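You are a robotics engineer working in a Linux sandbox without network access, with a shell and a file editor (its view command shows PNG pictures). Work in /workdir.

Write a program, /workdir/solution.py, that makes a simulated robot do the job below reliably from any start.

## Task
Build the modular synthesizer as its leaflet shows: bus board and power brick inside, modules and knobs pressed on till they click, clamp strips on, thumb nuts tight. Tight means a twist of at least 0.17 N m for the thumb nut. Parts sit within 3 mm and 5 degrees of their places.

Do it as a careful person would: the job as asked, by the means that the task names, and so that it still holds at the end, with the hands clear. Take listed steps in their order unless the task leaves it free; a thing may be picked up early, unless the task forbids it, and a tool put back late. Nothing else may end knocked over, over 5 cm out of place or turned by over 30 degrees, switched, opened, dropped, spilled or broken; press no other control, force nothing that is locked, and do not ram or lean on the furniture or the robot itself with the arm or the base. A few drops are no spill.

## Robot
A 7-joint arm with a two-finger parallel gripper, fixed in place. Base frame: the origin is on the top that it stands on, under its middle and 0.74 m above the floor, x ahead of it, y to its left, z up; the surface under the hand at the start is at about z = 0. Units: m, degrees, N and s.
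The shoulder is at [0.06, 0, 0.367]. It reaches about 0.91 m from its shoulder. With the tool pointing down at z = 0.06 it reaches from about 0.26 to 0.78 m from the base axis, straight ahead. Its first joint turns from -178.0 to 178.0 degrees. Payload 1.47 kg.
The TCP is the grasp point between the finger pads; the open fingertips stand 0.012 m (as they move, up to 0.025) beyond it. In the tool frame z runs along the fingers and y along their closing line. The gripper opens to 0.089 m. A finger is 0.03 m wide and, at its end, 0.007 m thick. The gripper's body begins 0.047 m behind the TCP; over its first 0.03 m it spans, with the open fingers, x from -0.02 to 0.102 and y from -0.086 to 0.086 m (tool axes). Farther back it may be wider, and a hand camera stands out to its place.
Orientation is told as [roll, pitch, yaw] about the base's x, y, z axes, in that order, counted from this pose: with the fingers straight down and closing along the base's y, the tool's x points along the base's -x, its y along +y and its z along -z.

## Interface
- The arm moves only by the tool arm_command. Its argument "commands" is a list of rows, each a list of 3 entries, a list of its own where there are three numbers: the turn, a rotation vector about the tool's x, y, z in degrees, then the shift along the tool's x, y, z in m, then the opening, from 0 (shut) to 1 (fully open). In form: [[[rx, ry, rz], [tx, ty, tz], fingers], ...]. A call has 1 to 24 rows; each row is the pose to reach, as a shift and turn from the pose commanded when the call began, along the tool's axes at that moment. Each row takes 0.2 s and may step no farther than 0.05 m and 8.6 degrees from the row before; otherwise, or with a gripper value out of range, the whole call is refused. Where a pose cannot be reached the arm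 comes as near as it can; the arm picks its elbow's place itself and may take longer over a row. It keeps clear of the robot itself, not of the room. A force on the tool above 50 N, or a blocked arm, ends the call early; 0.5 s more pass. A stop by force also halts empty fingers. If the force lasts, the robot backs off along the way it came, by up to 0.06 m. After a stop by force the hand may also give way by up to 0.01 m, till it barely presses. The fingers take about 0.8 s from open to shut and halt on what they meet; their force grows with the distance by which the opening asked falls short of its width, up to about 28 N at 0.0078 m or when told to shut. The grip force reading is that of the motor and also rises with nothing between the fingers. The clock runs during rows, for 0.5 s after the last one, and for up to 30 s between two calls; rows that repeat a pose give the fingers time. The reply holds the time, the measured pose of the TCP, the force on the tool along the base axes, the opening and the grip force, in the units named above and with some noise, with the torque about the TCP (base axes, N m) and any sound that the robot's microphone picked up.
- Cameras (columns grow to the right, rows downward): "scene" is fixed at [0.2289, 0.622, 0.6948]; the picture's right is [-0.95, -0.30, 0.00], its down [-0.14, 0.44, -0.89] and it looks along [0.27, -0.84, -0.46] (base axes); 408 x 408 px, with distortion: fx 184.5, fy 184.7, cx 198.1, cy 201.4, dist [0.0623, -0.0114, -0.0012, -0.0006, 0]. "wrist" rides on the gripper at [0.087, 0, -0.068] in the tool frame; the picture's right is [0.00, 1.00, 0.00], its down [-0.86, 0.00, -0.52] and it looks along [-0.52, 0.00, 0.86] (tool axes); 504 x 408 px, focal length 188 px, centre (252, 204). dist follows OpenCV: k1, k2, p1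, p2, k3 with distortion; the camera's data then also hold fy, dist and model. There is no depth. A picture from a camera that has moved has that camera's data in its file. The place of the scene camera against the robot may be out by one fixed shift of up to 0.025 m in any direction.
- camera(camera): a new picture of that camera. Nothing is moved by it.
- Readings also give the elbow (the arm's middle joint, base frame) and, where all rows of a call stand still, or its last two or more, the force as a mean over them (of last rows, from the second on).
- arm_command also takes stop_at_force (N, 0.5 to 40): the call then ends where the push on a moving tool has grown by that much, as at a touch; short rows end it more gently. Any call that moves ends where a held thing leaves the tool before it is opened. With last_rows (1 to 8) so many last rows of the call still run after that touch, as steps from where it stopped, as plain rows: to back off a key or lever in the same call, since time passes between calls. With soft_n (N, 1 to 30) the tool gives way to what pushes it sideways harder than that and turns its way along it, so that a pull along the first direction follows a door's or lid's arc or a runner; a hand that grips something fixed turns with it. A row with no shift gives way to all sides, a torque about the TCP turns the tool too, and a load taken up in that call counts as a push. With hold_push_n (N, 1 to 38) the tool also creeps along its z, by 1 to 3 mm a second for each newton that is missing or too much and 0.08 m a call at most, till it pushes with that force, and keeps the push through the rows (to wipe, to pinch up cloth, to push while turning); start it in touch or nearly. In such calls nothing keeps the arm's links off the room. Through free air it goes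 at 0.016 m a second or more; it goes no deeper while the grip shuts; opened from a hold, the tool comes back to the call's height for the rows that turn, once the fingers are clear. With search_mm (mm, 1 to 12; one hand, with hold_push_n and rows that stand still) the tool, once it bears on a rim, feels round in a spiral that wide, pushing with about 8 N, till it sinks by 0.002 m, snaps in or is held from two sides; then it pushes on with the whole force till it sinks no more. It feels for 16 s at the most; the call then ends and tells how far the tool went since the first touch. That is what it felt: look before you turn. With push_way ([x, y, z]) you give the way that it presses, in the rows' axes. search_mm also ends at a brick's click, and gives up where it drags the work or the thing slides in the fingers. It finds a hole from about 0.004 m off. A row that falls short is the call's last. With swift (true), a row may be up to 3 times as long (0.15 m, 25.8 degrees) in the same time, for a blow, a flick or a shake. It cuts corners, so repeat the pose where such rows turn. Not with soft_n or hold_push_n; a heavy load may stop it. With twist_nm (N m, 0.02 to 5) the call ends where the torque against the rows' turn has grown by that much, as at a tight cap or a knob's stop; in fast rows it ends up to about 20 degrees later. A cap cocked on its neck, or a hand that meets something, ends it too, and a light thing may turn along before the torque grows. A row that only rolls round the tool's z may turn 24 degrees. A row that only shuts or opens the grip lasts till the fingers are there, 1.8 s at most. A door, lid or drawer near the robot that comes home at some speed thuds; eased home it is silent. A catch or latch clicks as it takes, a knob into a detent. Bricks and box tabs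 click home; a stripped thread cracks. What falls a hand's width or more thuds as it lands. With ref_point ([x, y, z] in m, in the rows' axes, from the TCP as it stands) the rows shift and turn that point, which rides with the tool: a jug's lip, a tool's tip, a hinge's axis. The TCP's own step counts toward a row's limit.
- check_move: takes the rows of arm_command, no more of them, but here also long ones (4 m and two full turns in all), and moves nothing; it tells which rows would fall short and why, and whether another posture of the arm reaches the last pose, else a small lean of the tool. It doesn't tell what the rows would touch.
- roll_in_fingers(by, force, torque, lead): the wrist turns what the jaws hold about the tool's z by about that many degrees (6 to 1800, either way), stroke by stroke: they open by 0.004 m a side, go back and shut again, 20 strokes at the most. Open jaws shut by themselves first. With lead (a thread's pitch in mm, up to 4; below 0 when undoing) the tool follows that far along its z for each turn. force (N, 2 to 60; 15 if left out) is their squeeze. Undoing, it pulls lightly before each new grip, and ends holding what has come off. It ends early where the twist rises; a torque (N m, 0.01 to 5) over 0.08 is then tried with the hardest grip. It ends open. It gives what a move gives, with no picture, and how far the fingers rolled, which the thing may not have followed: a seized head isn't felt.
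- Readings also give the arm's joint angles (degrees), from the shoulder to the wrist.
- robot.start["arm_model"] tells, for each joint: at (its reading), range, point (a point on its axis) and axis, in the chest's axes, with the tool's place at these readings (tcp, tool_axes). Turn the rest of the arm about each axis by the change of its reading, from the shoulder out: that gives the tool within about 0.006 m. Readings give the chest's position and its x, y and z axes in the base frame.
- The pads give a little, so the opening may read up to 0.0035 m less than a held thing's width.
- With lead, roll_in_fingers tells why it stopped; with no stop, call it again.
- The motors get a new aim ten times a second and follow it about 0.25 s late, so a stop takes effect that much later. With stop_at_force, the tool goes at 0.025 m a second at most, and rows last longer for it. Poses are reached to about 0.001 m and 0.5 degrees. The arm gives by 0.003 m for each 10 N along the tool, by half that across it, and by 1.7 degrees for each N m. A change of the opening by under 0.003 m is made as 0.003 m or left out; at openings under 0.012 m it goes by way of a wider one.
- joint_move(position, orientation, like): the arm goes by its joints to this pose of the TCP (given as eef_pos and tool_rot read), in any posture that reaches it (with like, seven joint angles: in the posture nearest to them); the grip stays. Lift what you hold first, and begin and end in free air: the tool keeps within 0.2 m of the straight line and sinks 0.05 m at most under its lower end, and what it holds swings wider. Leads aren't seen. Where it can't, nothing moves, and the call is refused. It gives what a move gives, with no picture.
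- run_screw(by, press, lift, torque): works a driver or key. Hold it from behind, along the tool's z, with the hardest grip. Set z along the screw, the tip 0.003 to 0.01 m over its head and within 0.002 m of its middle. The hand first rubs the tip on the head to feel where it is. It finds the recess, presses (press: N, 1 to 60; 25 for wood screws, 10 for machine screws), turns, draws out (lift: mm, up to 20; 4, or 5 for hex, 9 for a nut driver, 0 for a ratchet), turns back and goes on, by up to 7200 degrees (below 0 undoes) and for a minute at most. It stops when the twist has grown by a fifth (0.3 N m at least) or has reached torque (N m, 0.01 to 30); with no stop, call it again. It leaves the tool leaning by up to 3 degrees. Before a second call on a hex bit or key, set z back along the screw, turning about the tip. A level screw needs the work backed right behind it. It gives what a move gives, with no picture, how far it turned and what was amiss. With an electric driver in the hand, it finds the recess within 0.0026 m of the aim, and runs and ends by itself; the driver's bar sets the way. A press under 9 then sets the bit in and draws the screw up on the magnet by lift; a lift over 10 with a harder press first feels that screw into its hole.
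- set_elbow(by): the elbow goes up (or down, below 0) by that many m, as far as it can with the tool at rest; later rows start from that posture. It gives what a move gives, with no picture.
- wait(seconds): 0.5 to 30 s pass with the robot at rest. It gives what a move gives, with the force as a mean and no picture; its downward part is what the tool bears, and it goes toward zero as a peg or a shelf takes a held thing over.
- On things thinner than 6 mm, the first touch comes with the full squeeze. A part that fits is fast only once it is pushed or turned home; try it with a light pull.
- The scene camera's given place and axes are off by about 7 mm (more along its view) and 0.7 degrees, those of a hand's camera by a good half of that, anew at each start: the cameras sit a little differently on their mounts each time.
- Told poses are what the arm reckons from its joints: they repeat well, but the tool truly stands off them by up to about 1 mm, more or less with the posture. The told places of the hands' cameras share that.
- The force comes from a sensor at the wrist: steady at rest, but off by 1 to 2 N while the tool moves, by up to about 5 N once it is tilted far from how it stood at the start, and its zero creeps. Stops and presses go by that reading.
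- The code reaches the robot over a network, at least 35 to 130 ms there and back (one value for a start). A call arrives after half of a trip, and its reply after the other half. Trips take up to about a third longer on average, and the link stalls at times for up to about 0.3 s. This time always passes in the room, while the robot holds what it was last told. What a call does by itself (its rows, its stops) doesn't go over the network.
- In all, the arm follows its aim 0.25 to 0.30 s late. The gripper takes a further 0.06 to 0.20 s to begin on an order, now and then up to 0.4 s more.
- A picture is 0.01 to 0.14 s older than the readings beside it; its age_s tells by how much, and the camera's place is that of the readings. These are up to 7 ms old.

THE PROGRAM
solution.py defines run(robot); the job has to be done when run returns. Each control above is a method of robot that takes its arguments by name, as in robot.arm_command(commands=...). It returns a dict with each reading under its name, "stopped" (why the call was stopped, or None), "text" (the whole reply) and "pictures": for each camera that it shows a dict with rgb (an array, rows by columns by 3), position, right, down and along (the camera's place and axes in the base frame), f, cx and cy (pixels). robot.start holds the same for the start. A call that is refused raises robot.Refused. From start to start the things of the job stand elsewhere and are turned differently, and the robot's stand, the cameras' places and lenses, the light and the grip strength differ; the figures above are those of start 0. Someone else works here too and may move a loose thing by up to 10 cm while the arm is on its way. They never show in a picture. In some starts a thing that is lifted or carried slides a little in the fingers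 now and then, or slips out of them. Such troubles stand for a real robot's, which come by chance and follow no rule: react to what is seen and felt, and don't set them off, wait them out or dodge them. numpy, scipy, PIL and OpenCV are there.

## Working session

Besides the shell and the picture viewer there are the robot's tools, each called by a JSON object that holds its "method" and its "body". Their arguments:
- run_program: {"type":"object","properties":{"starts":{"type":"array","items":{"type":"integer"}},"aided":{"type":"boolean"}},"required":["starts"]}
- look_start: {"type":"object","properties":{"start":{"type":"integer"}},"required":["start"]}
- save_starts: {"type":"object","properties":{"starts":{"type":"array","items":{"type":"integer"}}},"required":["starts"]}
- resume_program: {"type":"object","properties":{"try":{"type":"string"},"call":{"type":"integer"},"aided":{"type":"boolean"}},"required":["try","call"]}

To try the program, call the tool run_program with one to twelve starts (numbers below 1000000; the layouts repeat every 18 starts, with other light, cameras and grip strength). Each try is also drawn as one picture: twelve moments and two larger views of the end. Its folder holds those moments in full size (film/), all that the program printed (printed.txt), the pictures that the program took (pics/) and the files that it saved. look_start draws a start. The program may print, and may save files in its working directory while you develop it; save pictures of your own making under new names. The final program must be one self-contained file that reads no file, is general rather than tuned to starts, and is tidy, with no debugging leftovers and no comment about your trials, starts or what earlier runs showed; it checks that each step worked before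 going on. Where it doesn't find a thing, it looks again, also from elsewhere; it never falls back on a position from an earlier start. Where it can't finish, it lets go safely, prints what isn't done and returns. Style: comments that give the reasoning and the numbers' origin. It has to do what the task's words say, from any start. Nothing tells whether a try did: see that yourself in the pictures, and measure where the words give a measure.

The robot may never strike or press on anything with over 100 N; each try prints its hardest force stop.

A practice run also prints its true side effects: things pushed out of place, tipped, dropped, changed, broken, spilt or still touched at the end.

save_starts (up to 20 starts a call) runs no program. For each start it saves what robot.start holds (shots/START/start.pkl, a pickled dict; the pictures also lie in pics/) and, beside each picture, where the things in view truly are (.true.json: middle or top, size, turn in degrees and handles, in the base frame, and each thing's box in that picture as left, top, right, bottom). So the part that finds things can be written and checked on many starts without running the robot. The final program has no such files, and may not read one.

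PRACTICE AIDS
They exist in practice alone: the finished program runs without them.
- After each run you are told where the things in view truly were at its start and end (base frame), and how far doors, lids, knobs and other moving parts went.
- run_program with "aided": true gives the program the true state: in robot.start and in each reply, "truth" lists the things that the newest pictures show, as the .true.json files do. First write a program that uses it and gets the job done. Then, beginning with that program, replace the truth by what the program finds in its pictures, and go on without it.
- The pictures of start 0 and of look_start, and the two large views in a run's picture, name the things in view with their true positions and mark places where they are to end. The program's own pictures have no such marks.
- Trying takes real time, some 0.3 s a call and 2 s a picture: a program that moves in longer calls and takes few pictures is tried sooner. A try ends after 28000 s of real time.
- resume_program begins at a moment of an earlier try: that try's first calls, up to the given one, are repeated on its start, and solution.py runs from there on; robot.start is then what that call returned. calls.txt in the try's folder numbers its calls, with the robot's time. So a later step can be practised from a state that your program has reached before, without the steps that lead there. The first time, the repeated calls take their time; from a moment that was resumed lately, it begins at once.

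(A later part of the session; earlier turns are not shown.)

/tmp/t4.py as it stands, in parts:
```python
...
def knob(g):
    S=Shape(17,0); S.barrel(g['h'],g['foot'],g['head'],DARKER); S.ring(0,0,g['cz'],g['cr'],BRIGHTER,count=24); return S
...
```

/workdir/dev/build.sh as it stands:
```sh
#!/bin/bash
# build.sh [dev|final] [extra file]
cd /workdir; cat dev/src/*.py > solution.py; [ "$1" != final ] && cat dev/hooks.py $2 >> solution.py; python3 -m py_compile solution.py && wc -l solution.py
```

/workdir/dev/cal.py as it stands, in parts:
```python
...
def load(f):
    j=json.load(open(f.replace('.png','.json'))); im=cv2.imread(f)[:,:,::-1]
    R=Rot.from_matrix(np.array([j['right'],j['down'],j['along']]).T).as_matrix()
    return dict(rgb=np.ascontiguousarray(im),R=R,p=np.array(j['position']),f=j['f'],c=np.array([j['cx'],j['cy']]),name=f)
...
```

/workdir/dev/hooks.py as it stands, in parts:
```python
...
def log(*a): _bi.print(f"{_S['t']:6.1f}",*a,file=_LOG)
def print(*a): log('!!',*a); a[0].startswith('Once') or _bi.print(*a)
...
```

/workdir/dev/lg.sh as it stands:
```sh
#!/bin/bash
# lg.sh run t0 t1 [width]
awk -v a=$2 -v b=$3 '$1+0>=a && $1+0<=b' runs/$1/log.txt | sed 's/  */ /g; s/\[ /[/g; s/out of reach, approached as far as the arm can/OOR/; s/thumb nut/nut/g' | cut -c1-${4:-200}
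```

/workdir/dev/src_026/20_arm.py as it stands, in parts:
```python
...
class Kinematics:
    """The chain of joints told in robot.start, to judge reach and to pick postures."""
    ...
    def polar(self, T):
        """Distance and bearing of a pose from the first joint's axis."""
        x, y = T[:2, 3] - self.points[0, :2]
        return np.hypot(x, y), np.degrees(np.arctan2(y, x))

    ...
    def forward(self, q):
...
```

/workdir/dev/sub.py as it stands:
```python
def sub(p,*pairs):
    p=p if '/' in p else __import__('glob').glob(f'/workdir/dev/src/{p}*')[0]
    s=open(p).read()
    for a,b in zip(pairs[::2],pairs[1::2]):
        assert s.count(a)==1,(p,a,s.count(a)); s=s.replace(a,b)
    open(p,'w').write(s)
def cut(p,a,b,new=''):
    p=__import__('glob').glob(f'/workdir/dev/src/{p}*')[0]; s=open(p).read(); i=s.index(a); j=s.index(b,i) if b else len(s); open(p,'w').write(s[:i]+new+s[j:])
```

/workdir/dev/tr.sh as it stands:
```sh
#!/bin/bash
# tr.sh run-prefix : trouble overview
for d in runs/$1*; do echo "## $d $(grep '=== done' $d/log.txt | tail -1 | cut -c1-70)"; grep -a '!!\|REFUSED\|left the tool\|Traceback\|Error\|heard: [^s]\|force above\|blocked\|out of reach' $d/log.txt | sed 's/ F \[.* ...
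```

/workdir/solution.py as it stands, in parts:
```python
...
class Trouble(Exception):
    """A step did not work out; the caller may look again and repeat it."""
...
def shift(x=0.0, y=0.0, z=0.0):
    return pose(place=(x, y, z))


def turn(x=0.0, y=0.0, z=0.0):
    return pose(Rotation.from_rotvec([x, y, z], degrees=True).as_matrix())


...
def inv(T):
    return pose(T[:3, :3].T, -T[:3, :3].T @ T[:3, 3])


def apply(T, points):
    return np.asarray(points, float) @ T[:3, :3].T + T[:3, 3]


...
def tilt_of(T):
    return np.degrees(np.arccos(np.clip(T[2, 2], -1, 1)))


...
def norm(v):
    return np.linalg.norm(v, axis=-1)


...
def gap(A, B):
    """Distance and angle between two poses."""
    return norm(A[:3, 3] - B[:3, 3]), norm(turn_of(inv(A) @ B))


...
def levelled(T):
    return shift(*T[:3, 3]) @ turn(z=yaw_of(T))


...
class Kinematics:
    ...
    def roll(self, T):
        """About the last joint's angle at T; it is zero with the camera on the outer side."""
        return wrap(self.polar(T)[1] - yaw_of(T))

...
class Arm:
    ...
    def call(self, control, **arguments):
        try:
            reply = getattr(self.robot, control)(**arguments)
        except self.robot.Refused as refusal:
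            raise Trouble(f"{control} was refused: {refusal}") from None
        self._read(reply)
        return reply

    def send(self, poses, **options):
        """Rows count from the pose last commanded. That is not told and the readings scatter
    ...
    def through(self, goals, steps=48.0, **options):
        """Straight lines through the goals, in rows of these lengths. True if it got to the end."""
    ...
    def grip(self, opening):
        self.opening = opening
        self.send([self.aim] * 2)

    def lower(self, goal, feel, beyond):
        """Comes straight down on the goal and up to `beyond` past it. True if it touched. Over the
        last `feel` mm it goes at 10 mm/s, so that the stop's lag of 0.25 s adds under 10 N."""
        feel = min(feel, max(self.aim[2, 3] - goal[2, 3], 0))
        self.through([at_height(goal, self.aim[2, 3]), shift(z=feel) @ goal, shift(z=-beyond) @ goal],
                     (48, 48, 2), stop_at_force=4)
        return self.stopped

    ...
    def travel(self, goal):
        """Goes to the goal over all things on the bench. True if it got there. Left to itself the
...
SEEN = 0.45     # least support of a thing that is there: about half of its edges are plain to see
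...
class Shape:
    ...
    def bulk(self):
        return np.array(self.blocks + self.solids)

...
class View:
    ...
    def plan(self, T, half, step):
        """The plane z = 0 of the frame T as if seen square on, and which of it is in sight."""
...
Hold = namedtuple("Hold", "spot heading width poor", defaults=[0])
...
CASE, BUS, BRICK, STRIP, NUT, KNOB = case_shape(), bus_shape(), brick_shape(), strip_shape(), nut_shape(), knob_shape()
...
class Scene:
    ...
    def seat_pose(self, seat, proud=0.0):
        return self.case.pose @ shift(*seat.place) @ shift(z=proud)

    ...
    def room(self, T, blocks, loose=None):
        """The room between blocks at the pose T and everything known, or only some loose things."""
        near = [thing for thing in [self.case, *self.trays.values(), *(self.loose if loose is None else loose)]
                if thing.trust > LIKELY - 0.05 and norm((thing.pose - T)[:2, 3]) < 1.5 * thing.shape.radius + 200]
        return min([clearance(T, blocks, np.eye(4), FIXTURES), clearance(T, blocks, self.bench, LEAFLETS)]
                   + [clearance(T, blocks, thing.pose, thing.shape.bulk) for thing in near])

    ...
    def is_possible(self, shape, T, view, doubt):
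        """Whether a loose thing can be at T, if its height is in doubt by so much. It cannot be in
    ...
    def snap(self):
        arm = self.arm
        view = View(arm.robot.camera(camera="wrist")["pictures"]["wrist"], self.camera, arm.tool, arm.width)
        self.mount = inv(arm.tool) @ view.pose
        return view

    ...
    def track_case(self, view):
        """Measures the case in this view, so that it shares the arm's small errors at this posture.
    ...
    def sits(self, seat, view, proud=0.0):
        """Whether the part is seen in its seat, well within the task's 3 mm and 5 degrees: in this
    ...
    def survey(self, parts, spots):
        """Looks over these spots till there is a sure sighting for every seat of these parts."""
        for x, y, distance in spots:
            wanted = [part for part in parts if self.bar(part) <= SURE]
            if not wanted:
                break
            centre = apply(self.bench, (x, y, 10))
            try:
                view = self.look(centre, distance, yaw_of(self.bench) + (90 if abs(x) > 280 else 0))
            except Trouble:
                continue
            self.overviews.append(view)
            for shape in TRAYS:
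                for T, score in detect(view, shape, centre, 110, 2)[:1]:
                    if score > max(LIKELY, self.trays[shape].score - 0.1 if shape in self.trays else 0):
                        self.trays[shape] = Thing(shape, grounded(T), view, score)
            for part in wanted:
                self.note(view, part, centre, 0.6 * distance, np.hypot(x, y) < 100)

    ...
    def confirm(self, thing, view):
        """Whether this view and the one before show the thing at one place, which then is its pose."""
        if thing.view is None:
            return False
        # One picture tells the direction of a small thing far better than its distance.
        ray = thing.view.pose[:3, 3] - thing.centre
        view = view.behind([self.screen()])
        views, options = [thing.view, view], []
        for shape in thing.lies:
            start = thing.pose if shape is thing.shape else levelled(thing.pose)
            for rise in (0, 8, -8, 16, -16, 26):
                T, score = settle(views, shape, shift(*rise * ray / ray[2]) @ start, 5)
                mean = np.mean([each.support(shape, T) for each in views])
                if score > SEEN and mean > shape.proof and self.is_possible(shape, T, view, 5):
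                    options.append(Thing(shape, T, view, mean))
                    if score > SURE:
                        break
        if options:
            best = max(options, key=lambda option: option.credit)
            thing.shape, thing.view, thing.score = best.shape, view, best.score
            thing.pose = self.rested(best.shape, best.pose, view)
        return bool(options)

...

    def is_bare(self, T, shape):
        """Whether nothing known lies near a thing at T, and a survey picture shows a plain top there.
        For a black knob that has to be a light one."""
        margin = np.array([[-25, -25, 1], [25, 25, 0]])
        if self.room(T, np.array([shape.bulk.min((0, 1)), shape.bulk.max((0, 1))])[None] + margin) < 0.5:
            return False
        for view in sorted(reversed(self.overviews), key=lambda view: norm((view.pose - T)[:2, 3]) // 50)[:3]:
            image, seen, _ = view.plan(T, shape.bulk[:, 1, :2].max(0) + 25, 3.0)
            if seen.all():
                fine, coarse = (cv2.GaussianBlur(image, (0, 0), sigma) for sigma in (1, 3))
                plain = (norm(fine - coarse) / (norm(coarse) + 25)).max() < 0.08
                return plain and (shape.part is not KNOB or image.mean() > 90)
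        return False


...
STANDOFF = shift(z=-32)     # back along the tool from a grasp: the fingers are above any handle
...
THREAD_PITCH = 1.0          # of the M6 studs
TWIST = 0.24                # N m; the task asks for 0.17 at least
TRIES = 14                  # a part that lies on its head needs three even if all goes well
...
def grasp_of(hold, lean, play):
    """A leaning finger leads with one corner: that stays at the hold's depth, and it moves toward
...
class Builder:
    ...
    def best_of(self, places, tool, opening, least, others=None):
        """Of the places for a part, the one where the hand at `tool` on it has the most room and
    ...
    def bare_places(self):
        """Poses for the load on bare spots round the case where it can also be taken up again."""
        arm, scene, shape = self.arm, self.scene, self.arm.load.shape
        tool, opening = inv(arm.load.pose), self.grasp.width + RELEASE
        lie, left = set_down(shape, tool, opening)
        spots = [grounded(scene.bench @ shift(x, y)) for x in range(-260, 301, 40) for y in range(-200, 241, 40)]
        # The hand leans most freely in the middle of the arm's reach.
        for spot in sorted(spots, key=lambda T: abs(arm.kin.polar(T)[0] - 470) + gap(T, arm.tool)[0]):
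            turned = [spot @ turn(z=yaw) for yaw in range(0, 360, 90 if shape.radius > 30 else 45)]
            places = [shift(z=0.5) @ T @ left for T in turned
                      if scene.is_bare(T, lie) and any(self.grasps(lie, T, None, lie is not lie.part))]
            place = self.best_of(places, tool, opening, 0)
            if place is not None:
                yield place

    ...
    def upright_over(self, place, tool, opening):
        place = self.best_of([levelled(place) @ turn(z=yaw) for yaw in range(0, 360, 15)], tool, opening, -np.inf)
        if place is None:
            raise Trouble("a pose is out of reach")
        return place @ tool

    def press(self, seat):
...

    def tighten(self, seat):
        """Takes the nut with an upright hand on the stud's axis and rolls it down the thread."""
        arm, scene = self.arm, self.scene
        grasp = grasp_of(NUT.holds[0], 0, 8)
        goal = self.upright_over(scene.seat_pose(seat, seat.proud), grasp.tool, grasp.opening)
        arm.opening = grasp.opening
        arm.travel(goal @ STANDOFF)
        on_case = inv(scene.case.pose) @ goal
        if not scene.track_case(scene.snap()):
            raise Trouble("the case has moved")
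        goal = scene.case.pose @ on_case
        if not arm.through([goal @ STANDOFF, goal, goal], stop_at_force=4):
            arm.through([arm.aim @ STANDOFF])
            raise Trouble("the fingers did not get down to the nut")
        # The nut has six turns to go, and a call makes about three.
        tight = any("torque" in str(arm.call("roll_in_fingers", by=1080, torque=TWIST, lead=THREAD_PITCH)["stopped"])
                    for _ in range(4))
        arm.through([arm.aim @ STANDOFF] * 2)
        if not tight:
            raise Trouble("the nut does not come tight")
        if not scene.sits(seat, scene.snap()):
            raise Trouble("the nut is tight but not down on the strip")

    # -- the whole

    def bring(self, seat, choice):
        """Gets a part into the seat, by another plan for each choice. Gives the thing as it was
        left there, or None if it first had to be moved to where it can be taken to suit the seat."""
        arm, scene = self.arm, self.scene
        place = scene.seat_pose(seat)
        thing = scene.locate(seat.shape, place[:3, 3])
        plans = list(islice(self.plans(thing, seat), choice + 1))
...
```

```bash
cd /workdir; dev/lg.sh 027_start112 1055 1330 250 | sed 's/stops so far: 2, the hardest at 53 N//; s/ F \[[^]]*\]//' | grep -v '#[0-9]* v[0-9]* [a-z_]*$' | cut -c1-135 | head -95; grep -a 'forearm' runs/027_start112/log.txt | cut -c100-500
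```

```text
1055.6 #290 arm_1 [121.9 57.4 163.3 y-150.1] w 32.3 [-18 -41 -59 169 -50 47 30] 
1055.6 REFUSED joint_move was refused: it found no way there; nothing moved
1057.8 #291 arm_8 [69.8 36.3 348.2 y-154.8 T14.9] w 32.3 [-21 -60 -35 154 -38 69 32] 
1057.8 case False 0.62 [212.8 -342.4 0.0 y89.9]
1057.8 !! Once more: the case has moved.
1061.5 #293 arm_1 [63.5 30.8 347.9 y-155.4 T15.1] w 32.3 [-21 -60 -35 154 -38 69 32] 
1061.5 REFUSED joint_move was refused: it found no way there; nothing moved
1063.3 #294 arm_6 [151.3 72.4 234.1 y-156.3 T0.3] w 32.3 [-23 -70 -45 170 -44 77 36] 
1063.3 confirm thu False [0.44] [121.9 57.4 57.9 y119.8] moved [0. 0.]
1063.3 note thu0.84[122.9 55.3 55.0 y-89.8 T31.0] thu0.72[201.5 18.3 2.2 y-89.9]
1069.9 #296 arm_6 [130.5 68.2 158.6 y-157.7 T30.0] w 32.3 [18 -34 -88 149 -32 71 28] 
1069.9 confirm thu/side/ True 87 [0.42, 0.62] [120.6 56.9 58.0 y-170.1] moved [4.1 85.8]
1069.9 take thu/side/ tool on part [16.7 -0.0 32.6 y-0.0 T30.0] open 34 tool [159.0 -238.1 90.6 y-80.2 T30.0]
1077.3 #298 arm_4 [88.5 51.1 117.9 y-170.3 T29.9] w 32.3 [36 -36 -110 141 -32 64 36] 
1077.3 confirm thu True 88 [0.74, 0.81] [121.1 57.5 58.0 y-170.1] moved [0.7 0. ]
1077.3 !! Once more: the nut is not where it was.
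1082.1 #300 arm_5 [150.1 72.5 157.6 y-156.5 T15.0] w 32.3 [-9 -41 -66 164 -42 61 32] 
1082.1 confirm thu True 89 [0.79, 0.77] [121.3 57.6 58.0 y-170.1] moved [0.3 0. ]
1082.1 take thu tool on part [-2.6 0.0 31.8 y-0.0 T18.0] open 34 tool [157.5 -219.3 89.8 y-140.2 T18.0]
1090.8 #302 arm_20 [129.4 48.4 120.2 y130.1 T18.1] w 32.3 [-20 -17 -41 172 -61 33 136] 
1090.8 confirm thu True 90 [0.6, 0.78] [122.1 57.3 58.0 y129.9] moved [0.8 0. ]
1096.9 #304 arm_10 [124.0 55.3 89.6 y130.1 T18.0] w 32.3 [-22 -3 -43 170 -69 21 143] 
1098.3 #305 arm_2 [123.8 55.1 89.7 y130.1 T18.0] w 24.3 [-22 -3 -43 170 -69 21 143] 
1099.5 #306 arm_3 [123.6 55.5 89.8 y130.2 T18.0] w 24.3 [-22 -3 -43 170 -70 21 143] 
1100.3 #307 arm_1 [123.6 55.5 89.7 y130.2 T18.0] w 24.3 [-22 -3 -43 170 -69 21 143] 
1101.7 #308 arm_2 [123.6 55.5 89.7 y129.7 T18.0] w 29.1 [-22 -3 -43 170 -69 21 143] 
1102.7 #309 arm_2 [130.5 47.4 120.7 y129.7 T18.0] w 29.1 [-20 -17 -40 172 -60 33 136] 
1102.7 !! Once more: a pose is out of reach.
1103.9 #310 arm_1 [130.8 47.2 166.4 y129.7 T17.9] w 29.1 [-20 -34 -38 172 -53 50 129] 
1103.9 REFUSED joint_move was refused: it found no way there; nothing moved
1108.1 #311 arm_18 [150.8 73.1 233.6 y-156.7] w 29.1 [-20 -74 -48 170 -47 81 39] 
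1108.1 confirm thu False [0.43] [121.9 57.7 58.0 y130.2] moved [0. 0.]
1108.1 note thu0.84[123.2 55.4 55.2 y-90.4 T32.0] thu0.75[202.0 18.3 2.3 y-89.9]
1113.6 #313 arm_1 [150.8 73.2 233.6 y-156.7] w 29.1 [-20 -74 -48 170 -47 81 39] 
1116.6 #314 join0 [-277.8 -53.9 229.6 y-176.7] w 29.1 [-71 42 0 73 0 65 15] 
1117.8 #315 arm_3 [-277.8 -53.5 230.3 y-176.6] w 29.1 [-71 42 0 74 0 65 15] 
1124.0 #317 arm_20 [-10.8 -208.6 231.3 y-87.7] w 29.1 [-63 14 19 117 -6 50 -42] 
1133.2 #319 arm_22 [302.3 -55.0 232.0 y179.2] w 29.1 [-19 -52 9 173 8 59 74] 
1137.9 #321 arm_11 [-3.4 12.1 230.9 y-110.5] w 29.1 [-27 -13 -41 145 -12 46 -38] 
1137.9 survey kno0.95[301.0 -36.7 2.4 y-89.9] kno0.95[200.2 -36.9 2.7 y-89.9] kno0.94[250.5 -36.7 2.7 y-89.9] kno0.92[351.5 -92.2 2.4 y
1145.2 #323 arm_1 [-3.2 11.8 230.9 y-110.5] w 29.1 [-27 -13 -41 145 -12 46 -38] 
1146.8 #324 join0 [156.0 77.5 165.4 y-157.1 T14.9] w 29.1 [-69 -24 1 168 0 51 -1] 
1148.0 #325 arm_3 [155.6 76.4 152.0 y-156.9 T14.9] w 29.1 [-68 -21 1 169 0 47 -1] 
1148.0 confirm thu True 96 [0.79, 0.76] [121.1 57.7 58.0 y-89.9] moved [9.1 0. ]
1148.0 take thu tool on part [-2.6 0.0 31.8 y-0.0 T18.0] open 34 tool [157.6 -219.9 89.8 y-150.0 T18.0]
1156.3 #327 arm_20 [127.2 46.8 120.5 y120.2 T17.8] w 34.4 [-89 -16 39 173 -20 23 118] 
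1156.3 confirm thu True 97 [0.57, 0.82] [121.9 57.5 58.0 y120.1] moved [0.9 0. ]
1162.6 #329 arm_10 [123.4 54.6 90.3 y120.2 T17.8] w 34.4 [-115 -4 55 170 -52 19 139] 
1164.0 #330 arm_2 [123.4 54.6 90.3 y120.2 T17.8] w 24.3 [-115 -4 55 170 -52 19 139] 
1165.2 #331 arm_3 [123.3 54.8 91.9 y120.2 T17.7] w 24.3 [-115 -5 54 170 -50 18 138] 
1166.0 #332 arm_1 [123.2 55.0 90.7 y120.1 T17.8] w 24.3 [-116 -4 55 170 -52 19 139] 
1167.6 #333 arm_2 [123.2 55.1 90.7 y120.1 T17.8] w 29.1 [-116 -4 55 170 -52 19 139] 
1169.0 #334 arm_2 [128.6 46.4 119.9 y120.2 T17.8] w 29.1 [-85 -15 33 173 -24 24 120] 
1169.0 !! Once more: a pose is out of reach.
1175.1 #335 arm_20 [151.2 72.9 234.1 y-156.6] w 29.1 [-22 -71 -46 170 -45 79 38] 
1175.1 confirm thu False [0.48] [121.8 57.8 58.4 y120.1] moved [0. 0.]
1175.1 note thu0.83[122.9 55.7 55.3 y-88.6 T32.5]
1180.4 #337 arm_1 [151.1 73.0 234.0 y-156.7] w 29.1 [-22 -71 -46 170 -45 79 38] 
1183.6 #338 join0 [-278.0 -53.8 230.1 y-176.9 T0.3] w 29.1 [-71 42 0 73 0 65 15] 
1184.8 #339 arm_3 [-277.9 -53.6 229.7 y-176.4] w 29.1 [-72 42 0 74 0 65 15] 
1190.9 #341 arm_20 [-10.1 -207.9 230.7 y-87.4] w 29.1 [-63 14 19 117 -6 50 -42] 
1199.8 #343 arm_22 [302.0 -53.8 229.8 y179.3 T0.4] w 29.1 [-18 -53 8 174 8 59 74] 
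1203.9 #345 arm_11 [-3.8 12.2 229.6 y-110.4] w 29.1 [-26 -13 -42 145 -12 46 -38] 
1203.9 survey kno0.95[301.0 -36.7 2.4 y-89.9] kno0.95[200.2 -36.9 2.7 y-89.9] kno0.94[250.5 -36.7 2.7 y-89.9] kno0.92[351.5 -92.2 2.4 y
1210.9 #347 arm_1 [-3.6 11.9 229.6 y-110.4] w 29.1 [-26 -13 -42 145 -12 46 -38] 
1212.6 #348 join0 [156.6 77.6 165.3 y-157.2 T14.8] w 29.1 [-69 -24 1 168 1 51 -1] 
1213.8 #349 arm_3 [155.4 77.3 152.4 y-157.2 T15.2] w 29.1 [-69 -21 1 169 0 47 0] 
1213.8 confirm thu/side/ True 103 [0.88, 0.71] [125.2 60.7 54.6 y-149.1] moved [3.3 59.3]
1213.8 take thu/side/ tool on part [9.7 -0.0 31.4 y-0.0 T25.0] open 30 tool [157.3 -225.4 86.0 y-59.3 T25.0]
1217.6 #351 arm_4 [104.3 48.5 115.2 y-148.9 T25.2] w 29.1 [-67 6 2 150 -4 49 -2] 
1217.6 confirm thu True 104 [0.74, 0.79] [120.8 58.1 58.0 y-149.1] moved [6.2 0. ]
1217.6 !! Once more: the nut is not where it was.
1223.7 #353 arm_11 [239.9 6.7 100.8 y177.2 T15.3] w 29.1 [-51 -11 16 174 11 32 46] 
1223.7 confirm thu True 102 [0.72, 0.93] [200.1 17.8 4.0 y-89.2] moved [3.5 23.3]
1223.7 take thu tool on part [1.4 -0.0 30.6 y-0.0 T10.0] open 30 tool [196.8 -142.2 34.6 y0.7 T10.0]
1230.5 #355 arm_16 [199.7 11.1 65.8 y-89.2 T10.0] w 29.1 [-56 3 7 173 -36 13 -14] 
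1230.5 confirm thu True 106 [0.71, 0.76] [200.6 17.1 4.0 y-89.2] moved [0.8 0. ]
1233.5 #357 arm_9 [200.0 15.8 34.6 y-89.2 T10.0] w 29.1 [-49 15 -6 168 -65 7 9] 
1234.9 #358 arm_2 [200.1 15.8 34.7 y-89.2 T10.0] w 24.3 [-49 15 -6 168 -65 7 9] 
1238.2 #359 arm_13 [120.6 57.1 119.0 y-149.8 T9.7] w 24.3 [-67 -8 1 167 -2 32 -4] 
1238.2 load nut [0.49, 0.76] [-0.83 -0.1 -0.22] [-0.01 0.16 -0.01]
1238.2 case True 0.65 [212.8 -342.8 -0.2 y90.1]
1240.7 #361 arm_12 [120.3 56.9 101.7 y-150.0 T10.3] w 24.3 [-67 -3 0 166 -2 28 -4]  | stopped in row 7: TOUCH
1240.7 lowered True off [0.05 0.22 8.11]
1257.9 #362 arm_4 hold_p=8 search=4 [121.0 56.8 99.4 y-150.6 T10.1] w 24.3 [-65 -3 -1 166 -3 27 -3] the tool went since the first touch
1259.3 #363 arm_4 [122.1 57.2 115.4 y-149.8 T10.4] w 24.3 [-65 -7 -1 166 -2 32 -4] 
1260.4 #364 arm_2 [122.6 57.2 172.4 y-149.8 T10.3] w 24.3 [-64 -21 -2 164 -2 47 -5] 
1261.3 #365 join0 [119.6 57.1 171.8 y-150.0 T10.1] w 24.3 [-67 -20 1 164 -1 46 -5] 
1262.7 #366 arm_4 [121.0 57.2 118.4 y-149.9 T10.2] w 24.3 [-67 -8 1 166 -2 32 -5] 
1262.7 load nut [0.25, 0.79] [-0.49 -0.16 -2.52] [0. 0.18 -0.01]
1262.7 case True 0.68 [212.7 -343.2 0.1 y90.0]
1265.4 #368 arm_12 [120.1 56.8 99.8 y-150.3 T10.3] w 24.3 [-67 -3 0 166 -2 27 -4]  | stopped in row 7: TOUCH
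1265.4 lowered True off [0.28 0.25 8.7 ]
1282.4 #369 arm_4 hold_p=8 search=4 [121.6 55.2 97.6 y-151.2 T10.1] w 24.3 [-65 -2 -1 166 -2 26 -3] the tool went since the first touch
1283.8 #370 arm_4 [120.1 57.9 113.2 y-150.2 T10.6] w 24.3 [-65 -6 -1 166 -2 31 -4] 
-12  72 -59] the forearm leant on something, up to 54 N | hardest press of base, trunk or arm so far: 44 N | stops so far: 3, the hardest at 53 N | stopped: the arm was blocked (forearm on the robot's body)
6  46 -89] the forearm leant on something, up to 17 N | hardest press of base, trunk or arm so far: 44 N | stops so far: 3, the hardest at 53 N
```

```bash
cd /workdir; grep -a -B4 -A1 'forearm' runs/027_start112/log.txt | sed 's/stops so far.*N//; s/ F \[[^]]*\]//; s/  */ /g' | cut -c1-150; echo; dev/lg.sh 027_start109 235 440 250 | sed 's/ F \[[^]]*\]//' | grep -v '#[0-9]* v[0-9]* [a-z_]*$' | grep -v ' arm_\| join\| case True' | cut -c1-130 | head -60
```

```text
1722.8 #527 v161 survey
1726.5 #528 arm_11 [-5.4 11.0 229.5 y-110.2] w 28.8 [-26 -13 -42 145 -12 46 -38] 
1726.5 #529 v162 survey
1733.4 #530 arm_1 [-5.2 10.7 229.5 y-110.2] w 28.8 [-26 -13 -42 145 -12 46 -38] 
1735.4 #531 join0 [176.5 167.3 218.3 y-102.6 T24.4] w 28.8 [-78 -36 -3 167 -12 72 -59] the forearm leant on something, up to 54 N | hardest press of b
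1735.4 #532 v163 survey
1738.4 #533 arm_7 [-12.7 161.6 231.6 y-88.0 T0.4] w 28.8 [-74 -15 -18 149 -6 46 -89] the forearm leant on something, up to 17 N | hardest press of bas
1738.4 #534 v164 survey

 236.8 confirm gre False [0.59] [-180.4 199.5 -0.1 y-0.3] moved [0. 0.]
 236.8 note gre0.95[-180.1 200.8 0.2 y-0.8]
 252.8 confirm gre True 36 [0.94, 0.94] [-179.7 200.8 -0.2 y-0.8] moved [0.5 0. ]
 252.8 take gre tool on part [0.0 0.0 51.9 y90.0] open 20 tool [454.6 -431.7 51.9 y-136.6]
 257.6 confirm gre True 37 [0.69, 0.91] [-180.3 200.3 -0.2 y-0.8] moved [0.8 0.1]
 265.8 load green module [0.53, 0.9] [0.14 0.54 -0.17] [-0.09 -0.2 0.7 ]
 271.3 lowered True off [0.03 0.45 0.1 ]
 273.5 sits green module True 0.91 [0.0 0.0 0.5 y-0.1]
 277.4 lowered True off [0.01 -0.43 -0.12]
 286.1 === done green module [41. 0. 28.] real 409 cpu 48
 286.1 === install white module [81. 0. 28.] real 409 cpu 48
 291.3 confirm whi True 7 [0.85, 0.81] [-372.4 -136.8 9.9 y-0.6 T7.2] moved [5.5 7.2]
 291.3 take whi tool on part [5.1 -0.0 56.1 y180.0 T32.0] open 32 tool [821.3 -334.6 66.0 y-50.7 T33.9]
 295.7 confirm whi True 41 [0.45, 0.95] [-370.6 -136.7 3.5 y0.1] moved [6.6 7.2]
 299.8 !! Once more: the fingers did not get hold of the white module.
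 301.7 confirm whi False [0.79] [-370.6 -136.7 3.5 y0.1] moved [0. 0.]
 301.7 note whi0.99[-371.2 -135.8 5.1 y-0.0]
 308.5 confirm whi True 43 [0.84, 0.93] [-370.5 -135.3 3.5 y-0.1] moved [1.8 0.1]
 308.5 take whi tool on part [6.6 -0.0 55.8 y180.0 T39.0] open 32 tool [823.6 -329.3 59.8 y-45.8 T39.0]
 313.2 confirm whi True 44 [0.62, 0.94] [-370.6 -136.4 3.5 y0.1] moved [1.1 0.2]
 328.7 lowered True off [0.26 -0.55 -0.2 ]
 337.8 confirm whi False [0.32] [-60.4 239.6 0.0 y-90.0] moved [0. 0.]
 337.8 note whi0.99[-60.4 241.0 1.2 y-90.3]
 359.4 confirm whi True 46 [0.75, 0.95] [-59.2 241.4 -0.3 y-90.4] moved [1.9 0.1]
 359.4 take whi tool on part [-0.0 -0.0 51.9 y-90.0] open 20 tool [341.2 -374.1 51.9 y-46.1]
 364.1 confirm whi/side/ True 47 [0.82, 0.98] [-59.6 241.7 -0.3 y-90.3] moved [0.4 0.1]
 364.1 !! Once more: the white module is not where it was.
 368.7 confirm whi/side/ True 48 [0.86, 0.95] [-59.2 241.2 -0.3 y-90.3] moved [0.5 0. ]
 368.7 take whi/side/ tool on part [0.0 -0.0 52.0 y-0.0] open 32 tool [341.3 -374.0 52.0 y44.0]
 377.6 confirm whi True 49 [0.5, 0.77] [-60.3 241.6 -0.3 y-90.3] moved [1.1 0. ]
 377.6 !! Once more: the white module is not where it was.
 385.9 confirm whi True 50 [0.55, 0.94] [-59.5 241.5 -0.3 y-90.4] moved [0.8 0.1]
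 385.9 take whi tool on part [0.0 -0.0 52.0 y-0.0] open 32 tool [341.3 -374.3 52.0 y43.9]
 393.5 confirm whi/side/ True 51 [0.36, 0.78] [-60.4 242.2 -0.3 y-90.4] moved [1.1 0. ]
 393.5 !! Once more: the white module is not where it was.
 401.9 confirm whi/side/ True 52 [0.43, 0.95] [-59.4 241.4 -0.3 y-90.4] moved [1.3 0.1]
 401.9 take whi/side/ tool on part [0.0 1.4 54.1 y-90.0 T10.0] open 20 tool [340.4 -373.2 54.1 y-46.1 T10.0]
 408.8 confirm whi True 53 [0.88, 0.96] [-59.7 241.4 -0.3 y-90.3] moved [0.3 0.1]
 408.8 !! Once more: the white module is not where it was.
 413.9 confirm whi True 54 [0.87, 0.95] [-59.2 241.5 -0.3 y-90.4] moved [0.4 0.1]
 413.9 take whi tool on part [0.0 1.4 54.1 y-90.0 T10.0] open 20 tool [340.2 -373.2 54.1 y-46.1 T10.0]
 418.9 confirm whi True 55 [0.92, 0.95] [-59.4 241.4 -0.3 y-90.3] moved [0.2 0.1]
 428.9 load white module [0.72, 0.85] [0.09 0.14 -0.2 ] [-0.04 0.18 0.44]
 434.3 lowered True off [-0.03 -0.01 0.56]
 436.5 sits white module True 0.99 [0.9 0.1 0.7 y-0.1]
```

```bash
cd /workdir; cat > dev/k1.py <<'E'
exec(open('/workdir/dev/vt.py').read())
import re
d=pickle.load(open('/workdir/shots/0/start.pkl','rb')); kin=Kinematics(d); Q={}
for f in glob.glob('/workdir/runs/02[4-7]*/log.txt')+glob.glob('/workdir/runs/01[5-9]*/log.txt'):
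    for l in open(f,errors='ignore'):
        m=re.search(r' w \S+ \[([^\]]*)\](.*)',l)
        if m: Q[tuple(int(x) for x in m.group(1).split())]=(f[14:26],'leant' in m.group(2) or 'blocked' in m.group(2))
R=[]
for q,(f,bad) in Q.items():
    T,P,A=kin.forward(np.radians(q)); R.append((np.hypot(*(P[5,:2]-(60,0))),np.hypot(*P[5,:2]),P[5,2],np.hypot(*(P[6,:2]-(60,0))),P[6,2],kin.polar(T)[0],np.hypot(*P[3,:2]),bad,q,f))
print(len(R))
def show(r): print(np.round(r[:7]),*r[7:])
print('wrist r_sh, r_chest, z | j7 r, z | tcp r | elbow r')
for r in R:
    if r[7]: show(r)
for k in (0,1,3,5):
    print('least of',k)
    for r in sorted(R,key=lambda r:r[k])[:7]: show(r)
E
python3 dev/k1.py
```

```text
8324
wrist r_sh, r_chest, z | j7 r, z | tcp r | elbow r
[180. 198. 468. 213. 350. 161. 130.] True (-78, -36, -3, 167, -12, 72, -59) 027_start112
[277. 280. 478. 351. 380. 350.  43.] True (-74, -15, -18, 149, -6, 46, -89) 027_start112
[185. 238. 350. 246. 259. 270.  77.] True (-18, -8, 50, 171, 63, 9, -76) 015_start47/
[180. 235. 356. 246. 261. 258.  68.] True (-21, -12, 50, 172, 48, 16, -76) 015_start47/
[185. 238. 349. 244. 256. 267.  80.] True (-17, -7, 48, 171, 64, 9, -76) 015_start52/
least of 0
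[119. 176. 305. 181. 214. 183. 135.] False (110, -8, -134, 181, -47, -4, 113) 015_start47/
[120. 177. 307. 184. 217. 190. 131.] False (102, -8, -125, 181, -46, -4, 114) 015_start52/
[120. 177. 307. 183. 217. 186. 130.] False (100, -8, -124, 181, -47, -3, 113) 015_start45/
[132. 192. 474. 207. 377. 207. 148.] False (-18, -53, 8, 174, 8, 59, 74) 027_start112
[134. 193. 480. 208. 383. 208. 153.] False (-19, -54, 12, 173, 11, 61, 71) 017_start64/
[135. 172. 479. 207. 381. 206. 219.] False (-84, -55, 18, 173, 16, 62, -14) 027_start112
[135. 173. 479. 207. 381. 206. 218.] False (-83, -55, 18, 173, 16, 62, -14) 027_start112
least of 1
[143. 156. 477. 191. 364. 152. 197.] False (-90, -49, 1, 172, -1, 72, -81) 017_start61/
[143. 156. 485. 193. 373. 157. 200.] False (-90, -50, 1, 171, -1, 73, -81) 017_start66/
[145. 158. 483. 193. 370. 155. 197.] False (-90, -49, 1, 171, -1, 73, -81) 017_start66/
[149. 160. 478. 197. 364. 158. 188.] False (-90, -47, 0, 171, -1, 71, -94) 027_start112
[149. 162. 478. 197. 364. 158. 191.] False (-92, -47, 3, 171, 0, 71, -96) 027_start112
[151. 164. 483. 201. 371. 165. 190.] False (-91, -47, 2, 170, 0, 71, -96) 027_start112
[153. 165. 481. 201. 367. 163. 187.] False (-92, -46, 2, 170, 0, 71, -96) 027_start112
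least of 3
[137. 191. 296. 161. 213. 170. 191.] False (69, -34, -114, 177, -104, 23, 164) 015_start37/
[191. 251. 322. 163. 215. 185. 137.] False (10, 5, -9, 169, 134, 5, -149) 015_start43/
[148. 203. 265. 166. 183. 178. 252.] False (77, -50, -126, 172, -118, 35, 172) 015_start37/
[208. 268. 290. 170. 183. 192. 194.] False (13, 17, -15, 164, 144, 12, -160) 015_start43/
[159. 219. 323. 171. 215. 177. 117.] False (13, 1, -10, 175, -96, 9, -22) 015_start49/
[203. 263. 291. 173. 182. 180. 190.] False (13, 16, -7, 165, -124, 9, 11) 015_start49/
[170. 230. 292. 174. 173. 136. 181.] False (11, 14, -16, 171, 68, 26, -14) 027_start102
least of 5
[247. 261. 383. 229. 264. 122.  61.] False (3, -21, 80, 159, 16, 73, -34) 017_start61/
[247. 255. 385. 230. 263. 123.  45.] False (34, -7, 55, 159, 5, 71, -5) 027_start112
[247. 254. 387. 231. 265. 125.  36.] False (30, -9, 60, 159, 6, 71, -7) 027_start112
[250. 262. 407. 231. 288. 125.  66.] False (11, -26, 71, 158, 17, 79, -36) 017_start61/
[252. 264. 385. 233. 266. 126.  61.] False (3, -21, 81, 158, 17, 74, -34) 017_start66/
[249. 262. 409. 232. 290. 127.  65.] False (12, -26, 70, 158, 17, 79, -36) 017_start61/
[247. 254. 385. 232. 263. 127.  44.] False (35, -7, 55, 159, 5, 70, -6) 027_start112
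```

```bash
cd /workdir; cat > /tmp/e1.py <<'E'
exec(open('/workdir/dev/sub.py').read())
cut('50','    def tighten(self, seat):','    # -- the whole','''    def straddle(self, seat, grasp):
        """Brings the open, upright hand down round a nut on its stud."""
        arm, scene = self.arm, self.scene
        arm.opening = grasp.opening
        for _ in range(3):
            goal = self.upright_over(scene.seat_pose(seat), grasp.tool, grasp.opening)
            on_case = inv(scene.case.pose) @ goal
            if arm.travel(goal @ STANDOFF) and scene.track_case(scene.snap()):
                goal = scene.case.pose @ on_case
                if arm.through([goal @ STANDOFF, goal, goal], stop_at_force=4):
                    return
                arm.through([arm.aim @ STANDOFF])
        raise Trouble("the fingers did not get down to the nut")

    def tighten(self, seat):
        """Spins the nut down its six turns of thread, half a turn at a time, and twists it tight.
        Plain rows keep to the stud's axis more closely than roll_in_fingers, which is therefore left
        only the last twist. With its tips 6 mm over the strip the hand holds the nut's head all the way."""
        arm, scene = self.arm, self.scene
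        grasp = grasp_of(Hold((0, 0, 6), 0, 24), 0, 8)
        for twist in TWISTS:
            self.straddle(seat, grasp)
            arm.roll(-88, grasp.opening)
            for _ in range(14):
                if not (arm.roll(176, 0, twist_nm=0.1) and arm.roll(-176, grasp.opening)):
                    break
            reply = arm.call("roll_in_fingers", by=540, torque=twist, lead=THREAD_PITCH)
            arm.grip(grasp.opening)
            arm.through([arm.aim @ STANDOFF] * 2)
            if "torque" in str(reply["stopped"]):
                break
        else:
            raise Trouble("the nut does not come tight")
        if not scene.sits(seat, scene.snap()):
            raise Trouble("the nut is tight but not down on the strip")

''')
sub('50','TWIST = 0.24                # N m; the task asks for 0.17 at least','TWISTS = (0.24, 0.24, 0.22, 0.2)    # N m; the task asks for 0.17, and a weak grip slips not far above that',
'''        place = self.best_of([levelled(place) @ turn(z=yaw) for yaw in range(0, 360, 15)], tool, opening, -np.inf)
        if place is None:
            raise Trouble("a pose is out of reach")
        return place @ tool
''','''        places = [levelled(place) @ turn(z=yaw) for yaw in range(0, 360, 15)]
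        place = self.best_of(places, tool, opening, -np.inf)
        if place is None:       # the reach is judged with a margin, so the arm may get there all the same
            place = min(places, key=lambda T: abs(self.arm.kin.roll(T @ tool)))
        return place @ tool
''',
'''        """Poses for the load on bare spots round the case where it can also be taken up again."""
''','''        """Poses for the load on bare spots round the case where it can also be taken up again. A plain
        top is under 0.08 rough, the lines of the mat are under 0.14, and things are mostly over 0.25."""
''',
'''        for spot in sorted(spots, key=lambda T: abs(arm.kin.polar(T)[0] - 470) + gap(T, arm.tool)[0]):
''','''        spots.sort(key=lambda T: abs(arm.kin.polar(T)[0] - 470) + gap(T, arm.tool)[0])
        for (least, most), spot in product(((0, 0.08), (0.08, 0.14), (0.14, 0.25)), spots):
''',
'''                      if scene.is_bare(T, lie) and any(''','''                      if least <= scene.roughness(T, lie) < most and any(''')
cut('45','    def is_bare(self, T, shape):',None,'''    def roughness(self, T, shape):
        """How far from plain the top round a thing at T is in a survey picture. It is 1 where
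        something known lies near, where no picture shows it, and where it is too dark for a knob."""
        margin = np.array([[-25, -25, 1], [25, 25, 0]])
        if self.room(T, np.array([shape.bulk.min((0, 1)), shape.bulk.max((0, 1))])[None] + margin) > 0.5:
            for view in sorted(reversed(self.overviews), key=lambda view: norm((view.pose - T)[:2, 3]) // 50)[:3]:
                image, seen, _ = view.plan(T, shape.bulk[:, 1, :2].max(0) + 25, 3.0)
                if seen.all() and (shape.part is not KNOB or image.mean() > 90):
                    fine, coarse = (cv2.GaussianBlur(image, (0, 0), sigma) for sigma in (1, 3))
                    return (norm(fine - coarse) / (norm(coarse) + 25)).max()
        return 1.0
''')
sub('45','''            centre = apply(self.bench, (x, y, 10))
            try:
''','''            centre = apply(self.bench, (x, y, 10))
            if self.arm.kin.polar(shift(*centre))[0] < 160:     # the robot itself stands there
                continue
            try:
''',
'''                if score > SEEN and mean > shape.proof and self.is_possible(shape, T, view, 5):
''','''                level = shape.tilts and tilt_of(T) < 10     # that is not tumbled, but upright
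                if score > SEEN and mean > shape.proof and not level and self.is_possible(shape, T, view, 5):
''')
sub('20','''    def lower(self, goal, feel, beyond):''','''    def roll(self, angle, opening, **options):
        """Sets the grip, then turns the tool about its own axis. True if it went all the way."""
        self.opening = opening
        return self.send([self.aim @ turn(z=part) for part in np.linspace(0, angle, 9)], **options)

    def lower(self, goal, feel, beyond):''')
E
python3 /tmp/e1.py; sed -i 's/TWIST\b/TWISTS[0]/' dev/hooks.py; dev/build.sh dev; grep -n 'is_bare\|TWIST' solution.py
```

```text
1877 solution.py
1360:TWISTS = (0.24, 0.24, 0.22, 0.2)    # N m; the task asks for 0.17, and a weak grip slips not far above that
1681:        for twist in TWISTS:
```

{"method": "run_program", "body": {"starts": [111,112]}}

```text
start 111: the program ran to its end; ended at 470 s after 206 calls; force stops 0; side effects: none; picture: runs/032_start111/film.png
truly, at the start (base frame, m): synthesizer case middle [0.474, -0.163, 0.034], turned 135.0 degrees; bus board middle [0.64, -0.013, 0.025], turned 132.0 degrees; power brick middle [0.747, -0.216, 0.013], turned 120.0 degrees; clamp strip middle [0.599, -0.05, 0.022], turned 132.0 degrees; clamp strip middle [0.564, -0.082, 0.022], turned 132.0 degrees; red oscillator module middle [0.776, -0.28, 0.026], turned 135.0 degrees; blue filter module middle [0.676, -0.38, 0.026], turned 135.0 degrees; yellow envelope module middle [0.622, -0.327, 0.026], turned 135.0 degrees; white mixer module middle [0.83, -0.334, 0.026], turned 135.0 degrees; green delay module middle [0.73, -0.434, 0.026], turned 135.0 degrees; thumb nut middle [0.308, -0.035, 0.011], turned 136.0 degrees; thumb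 nut middle [0.272, -0.001, 0.011], turned 136.0 degrees; thumb nut middle [0.236, 0.034, 0.011], turned 136.0 degrees; thumb nut middle [0.2, 0.068, 0.011], turned 136.0 degrees; encoder knob middle [0.384, 0.044, 0.013], turned 136.0 degrees; encoder knob middle [0.348, 0.079, 0.013], turned 136.0 degrees
truly, at the end (base frame, m): synthesizer case middle [0.474, -0.162, 0.034], turned 135.0 degrees; clamp strip middle [0.434, -0.203, 0.054], turned 135.0 degrees; clamp strip middle [0.514, -0.077, 0.004], turned 135.0 degrees; red oscillator module middle [0.532, -0.22, 0.05], turned 135.0 degrees; blue filter module middle [0.503, -0.191, 0.05], turned 135.0 degrees; yellow envelope module middle [0.474, -0.162, 0.05], turned 135.0 degrees; white mixer module middle [0.416, -0.105, 0.05], turned 135.0 degrees; green delay module middle [0.445, -0.134, 0.05], turned 135.0 degrees; thumb nut middle [0.308, -0.035, 0.011], turned 136.0 degrees; thumb nut middle [0.272, -0.001, 0.011], turned 136.0 degrees; thumb nut middle [0.236, 0.034, 0.011], turned 136.0 degrees; thumb nut middle [0.2, 0.068, 0.011], turned 136.0 degrees; encoder knob middle [0.384, 0.044, 0.013], turned 136.0 degrees; encoder knob middle [0.348, 0.079, 0.013], turned 136.0 degrees; encoder knob middle [0.31, 0.039, 0.013], turned 136.0 degrees; encoder knob middle [0.312, 0.113, 0.013], turned 136.0 degrees
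Stopped: the clamp strip could not be fitted.
Not fitted: clamp strip, thumb nut, thumb nut, thumb nut, thumb nut, knob, knob, knob, knob, knob, knob, knob

start 112: the program ran to its end; ended at 3441 s after 1134 calls; force stops 0; side effects: none; picture: runs/032_start112/film.png
truly, at the start (base frame, m): synthesizer case middle [0.22, -0.35, 0.034], turned 90.0 degrees; bus board middle [0.46, -0.436, 0.017], turned 73.0 degrees; power brick middle [0.346, -0.587, 0.013], turned 11.0 degrees; clamp strip middle [0.404, -0.328, 0.022], turned 87.0 degrees; clamp strip middle [0.357, -0.326, 0.022], turned 87.0 degrees; red oscillator module middle [0.361, -0.653, 0.026], turned 87.0 degrees; blue filter module middle [0.219, -0.647, 0.026], turned 87.0 degrees; yellow envelope module middle [0.045, -0.567, 0.022], turned -161.0 degrees; white mixer module middle [0.357, -0.729, 0.026], turned 87.0 degrees; green delay module middle [0.215, -0.723, 0.026], turned 87.0 degrees; thumb nut middle [0.195, -0.142, 0.011], turned 90.0 degrees; thumb nut middle [0.195, -0.092, 0.011], turned 90.0 degrees; thumb nut middle [0.195, -0.042, 0.011], turned 90.0 degrees; thumb nut middle [0.195, 0.008, 0.011], turned 90.0 degrees; encoder knob middle [0.305, -0.142, 0.013], turned 90.0 degrees; encoder knob middle [0.305, -0.092, 0.013], turned 90.0 degrees
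truly, at the end (base frame, m): synthesizer case middle [0.219, -0.349, 0.034], turned 90.0 degrees; clamp strip middle [0.276, -0.35, 0.054], turned 90.0 degrees; clamp strip middle [0.161, -0.349, 0.053], turned 90.0 degrees; red oscillator module middle [0.218, -0.43, 0.05], turned 90.0 degrees; blue filter module middle [0.218, -0.39, 0.05], turned 90.0 degrees; yellow envelope module middle [0.219, -0.349, 0.05], turned 90.0 degrees; white mixer module middle [0.219, -0.267, 0.05], turned 90.0 degrees; green delay module middle [0.219, -0.308, 0.05], turned 90.0 degrees; thumb nut middle [0.246, -0.164, 0.011], turned 27.0 degrees; thumb nut middle [0.277, -0.227, 0.065], turned -1.0 degrees; thumb nut middle [0.161, -0.226, 0.064], turned -4.0 degrees; thumb nut middle [0.16, -0.47, 0.064], turned 43.0 degrees; encoder knob middle [0.309, -0.148, 0.013], turned 90.0 degrees; encoder knob middle [0.309, -0.098, 0.013], turned 90.0 degrees; encoder knob middle [0.254, -0.098, 0.013], turned 90.0 degrees; encoder knob middle [0.309, -0.048, 0.013], turned 90.0 degrees
Stopped: the thumb nut could not be fitted.
Not fitted: thumb nut, knob, knob, knob, knob, knob, knob, knob
```

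```bash
cd /workdir; dev/tr.sh 032 12; for r in runs/032*; do grep -a -B1 'roll0' $r/log.txt | sed 's/ F \[[^]]*\]//; s/  */ /g; s/stopped: the twist at the wrist rose to the torque asked for/TIGHT/; s/the torque grew by the amount asked/TW/' | grep -v '^--' | cut -c1-150; done
```

```text
## runs/032_start111  419.1 === done clamp strip [ 0. 58. 50.] real 408 cpu 74
 369.8 #171 arm_9 [-32.5 -59.2 115.5 y177.9] stopped in row 4: the held thing left the tool
 371.2 !! the clamp strip slipped out of the fingers.
 434.7 !! there is no free spot.
     x14
 434.7 !! Stopped: the clamp strip could not be fitted.
 469.5 !! Not fitted: clamp strip, thumb nut, thumb nut, thumb nut, thumb nut, knob, knob, knob, knob, knob, knob, knob
## runs/032_start112  867.4 === done thumb nut [122.  58.  58.] real 1010 cpu 65
 370.7 #175 arm_11 [-13.5 -134.5 114.0 y178.2] stopped in row 4: the held thing left the tool
 372.1 !! the clamp strip slipped out of the fingers.
 457.3 #216 arm_20 [355.3 23.7 36.6 y-149.8 T25.3] F [1.4, -0.9, -0.4] w 24.3 [-53 16 37 174 36 14 8] stops so far: 1 | 
 459.5 #218 arm_20 [355.5 23.6 37.4 y-149.8 T25.3] F [1.5, -1.3, -0.6] w 24.3 [-54 16 37 174 35 14 9] stops so far: 2 | 
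 715.7 #313 arm_24 [185.7 4.0 119.7 y-48.3 T17.9] F [0.6, 0.0, -0.9] w 0.0 [-52 -14 16 174 -31 27 -50] stops so far: 2 |
 717.1 !! the thumb nut slipped out of the fingers.
1081.9 !! no thumb nut is to be found.
     x9
2967.3 !! the thumb nut is not where it was.
3246.8 #1085 arm_2 [201.7 -31.0 39.3 y-21.8 T31.7] F [0.9, 0.1, -0.1] w 0.0 [-17 18 -4 160 -86 31 -3] stops so far: 2 | 
3249.0 !! the fingers did not get hold of the thumb nut.
3439.3 !! Stopped: the thumb nut could not be fitted.
 560.9 #255 arm_9 [-122.3 58.4 88.8 y-128.9 T0.5] w 23.7 [-88 28 9 126 -8 28 -33] stops so far: 2 | stopped in row 5: TW
 572.8 #256 roll0 [-122.6 58.3 88.6 y-153.5 T0.6] w 36.0 [-82 27 3 126 -3 27 -12] stops so far: 2 | fingers rolled: 16.0 | strokes: 2 | TIGHT
 686.5 #301 arm_9 [121.8 -58.5 88.2 y-112.4 T0.3] w 23.7 [-66 7 17 160 -11 13 -16] stops so far: 2 | stopped in row 6: TW
 698.3 #302 roll0 [121.1 -58.5 88.0 y-136.1 T0.4] w 36.0 [-60 7 12 160 -8 13 6] stops so far: 2 | fingers rolled: 10.0 | strokes: 2 | TIGHT
 840.2 #359 arm_9 [121.4 58.0 88.8 y-108.3 T0.4] w 24.3 [-32 -2 -36 173 -7 8 -42] stops so far: 2 | stopped in row 4: TW
 865.2 #360 roll0 [122.4 58.0 89.2 y-142.1 T1.0] w 36.8 [-34 -2 -35 174 -10 7 -7] stops so far: 2 | fingers rolled: 203.0 | strokes: 4 | TIGHT
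```

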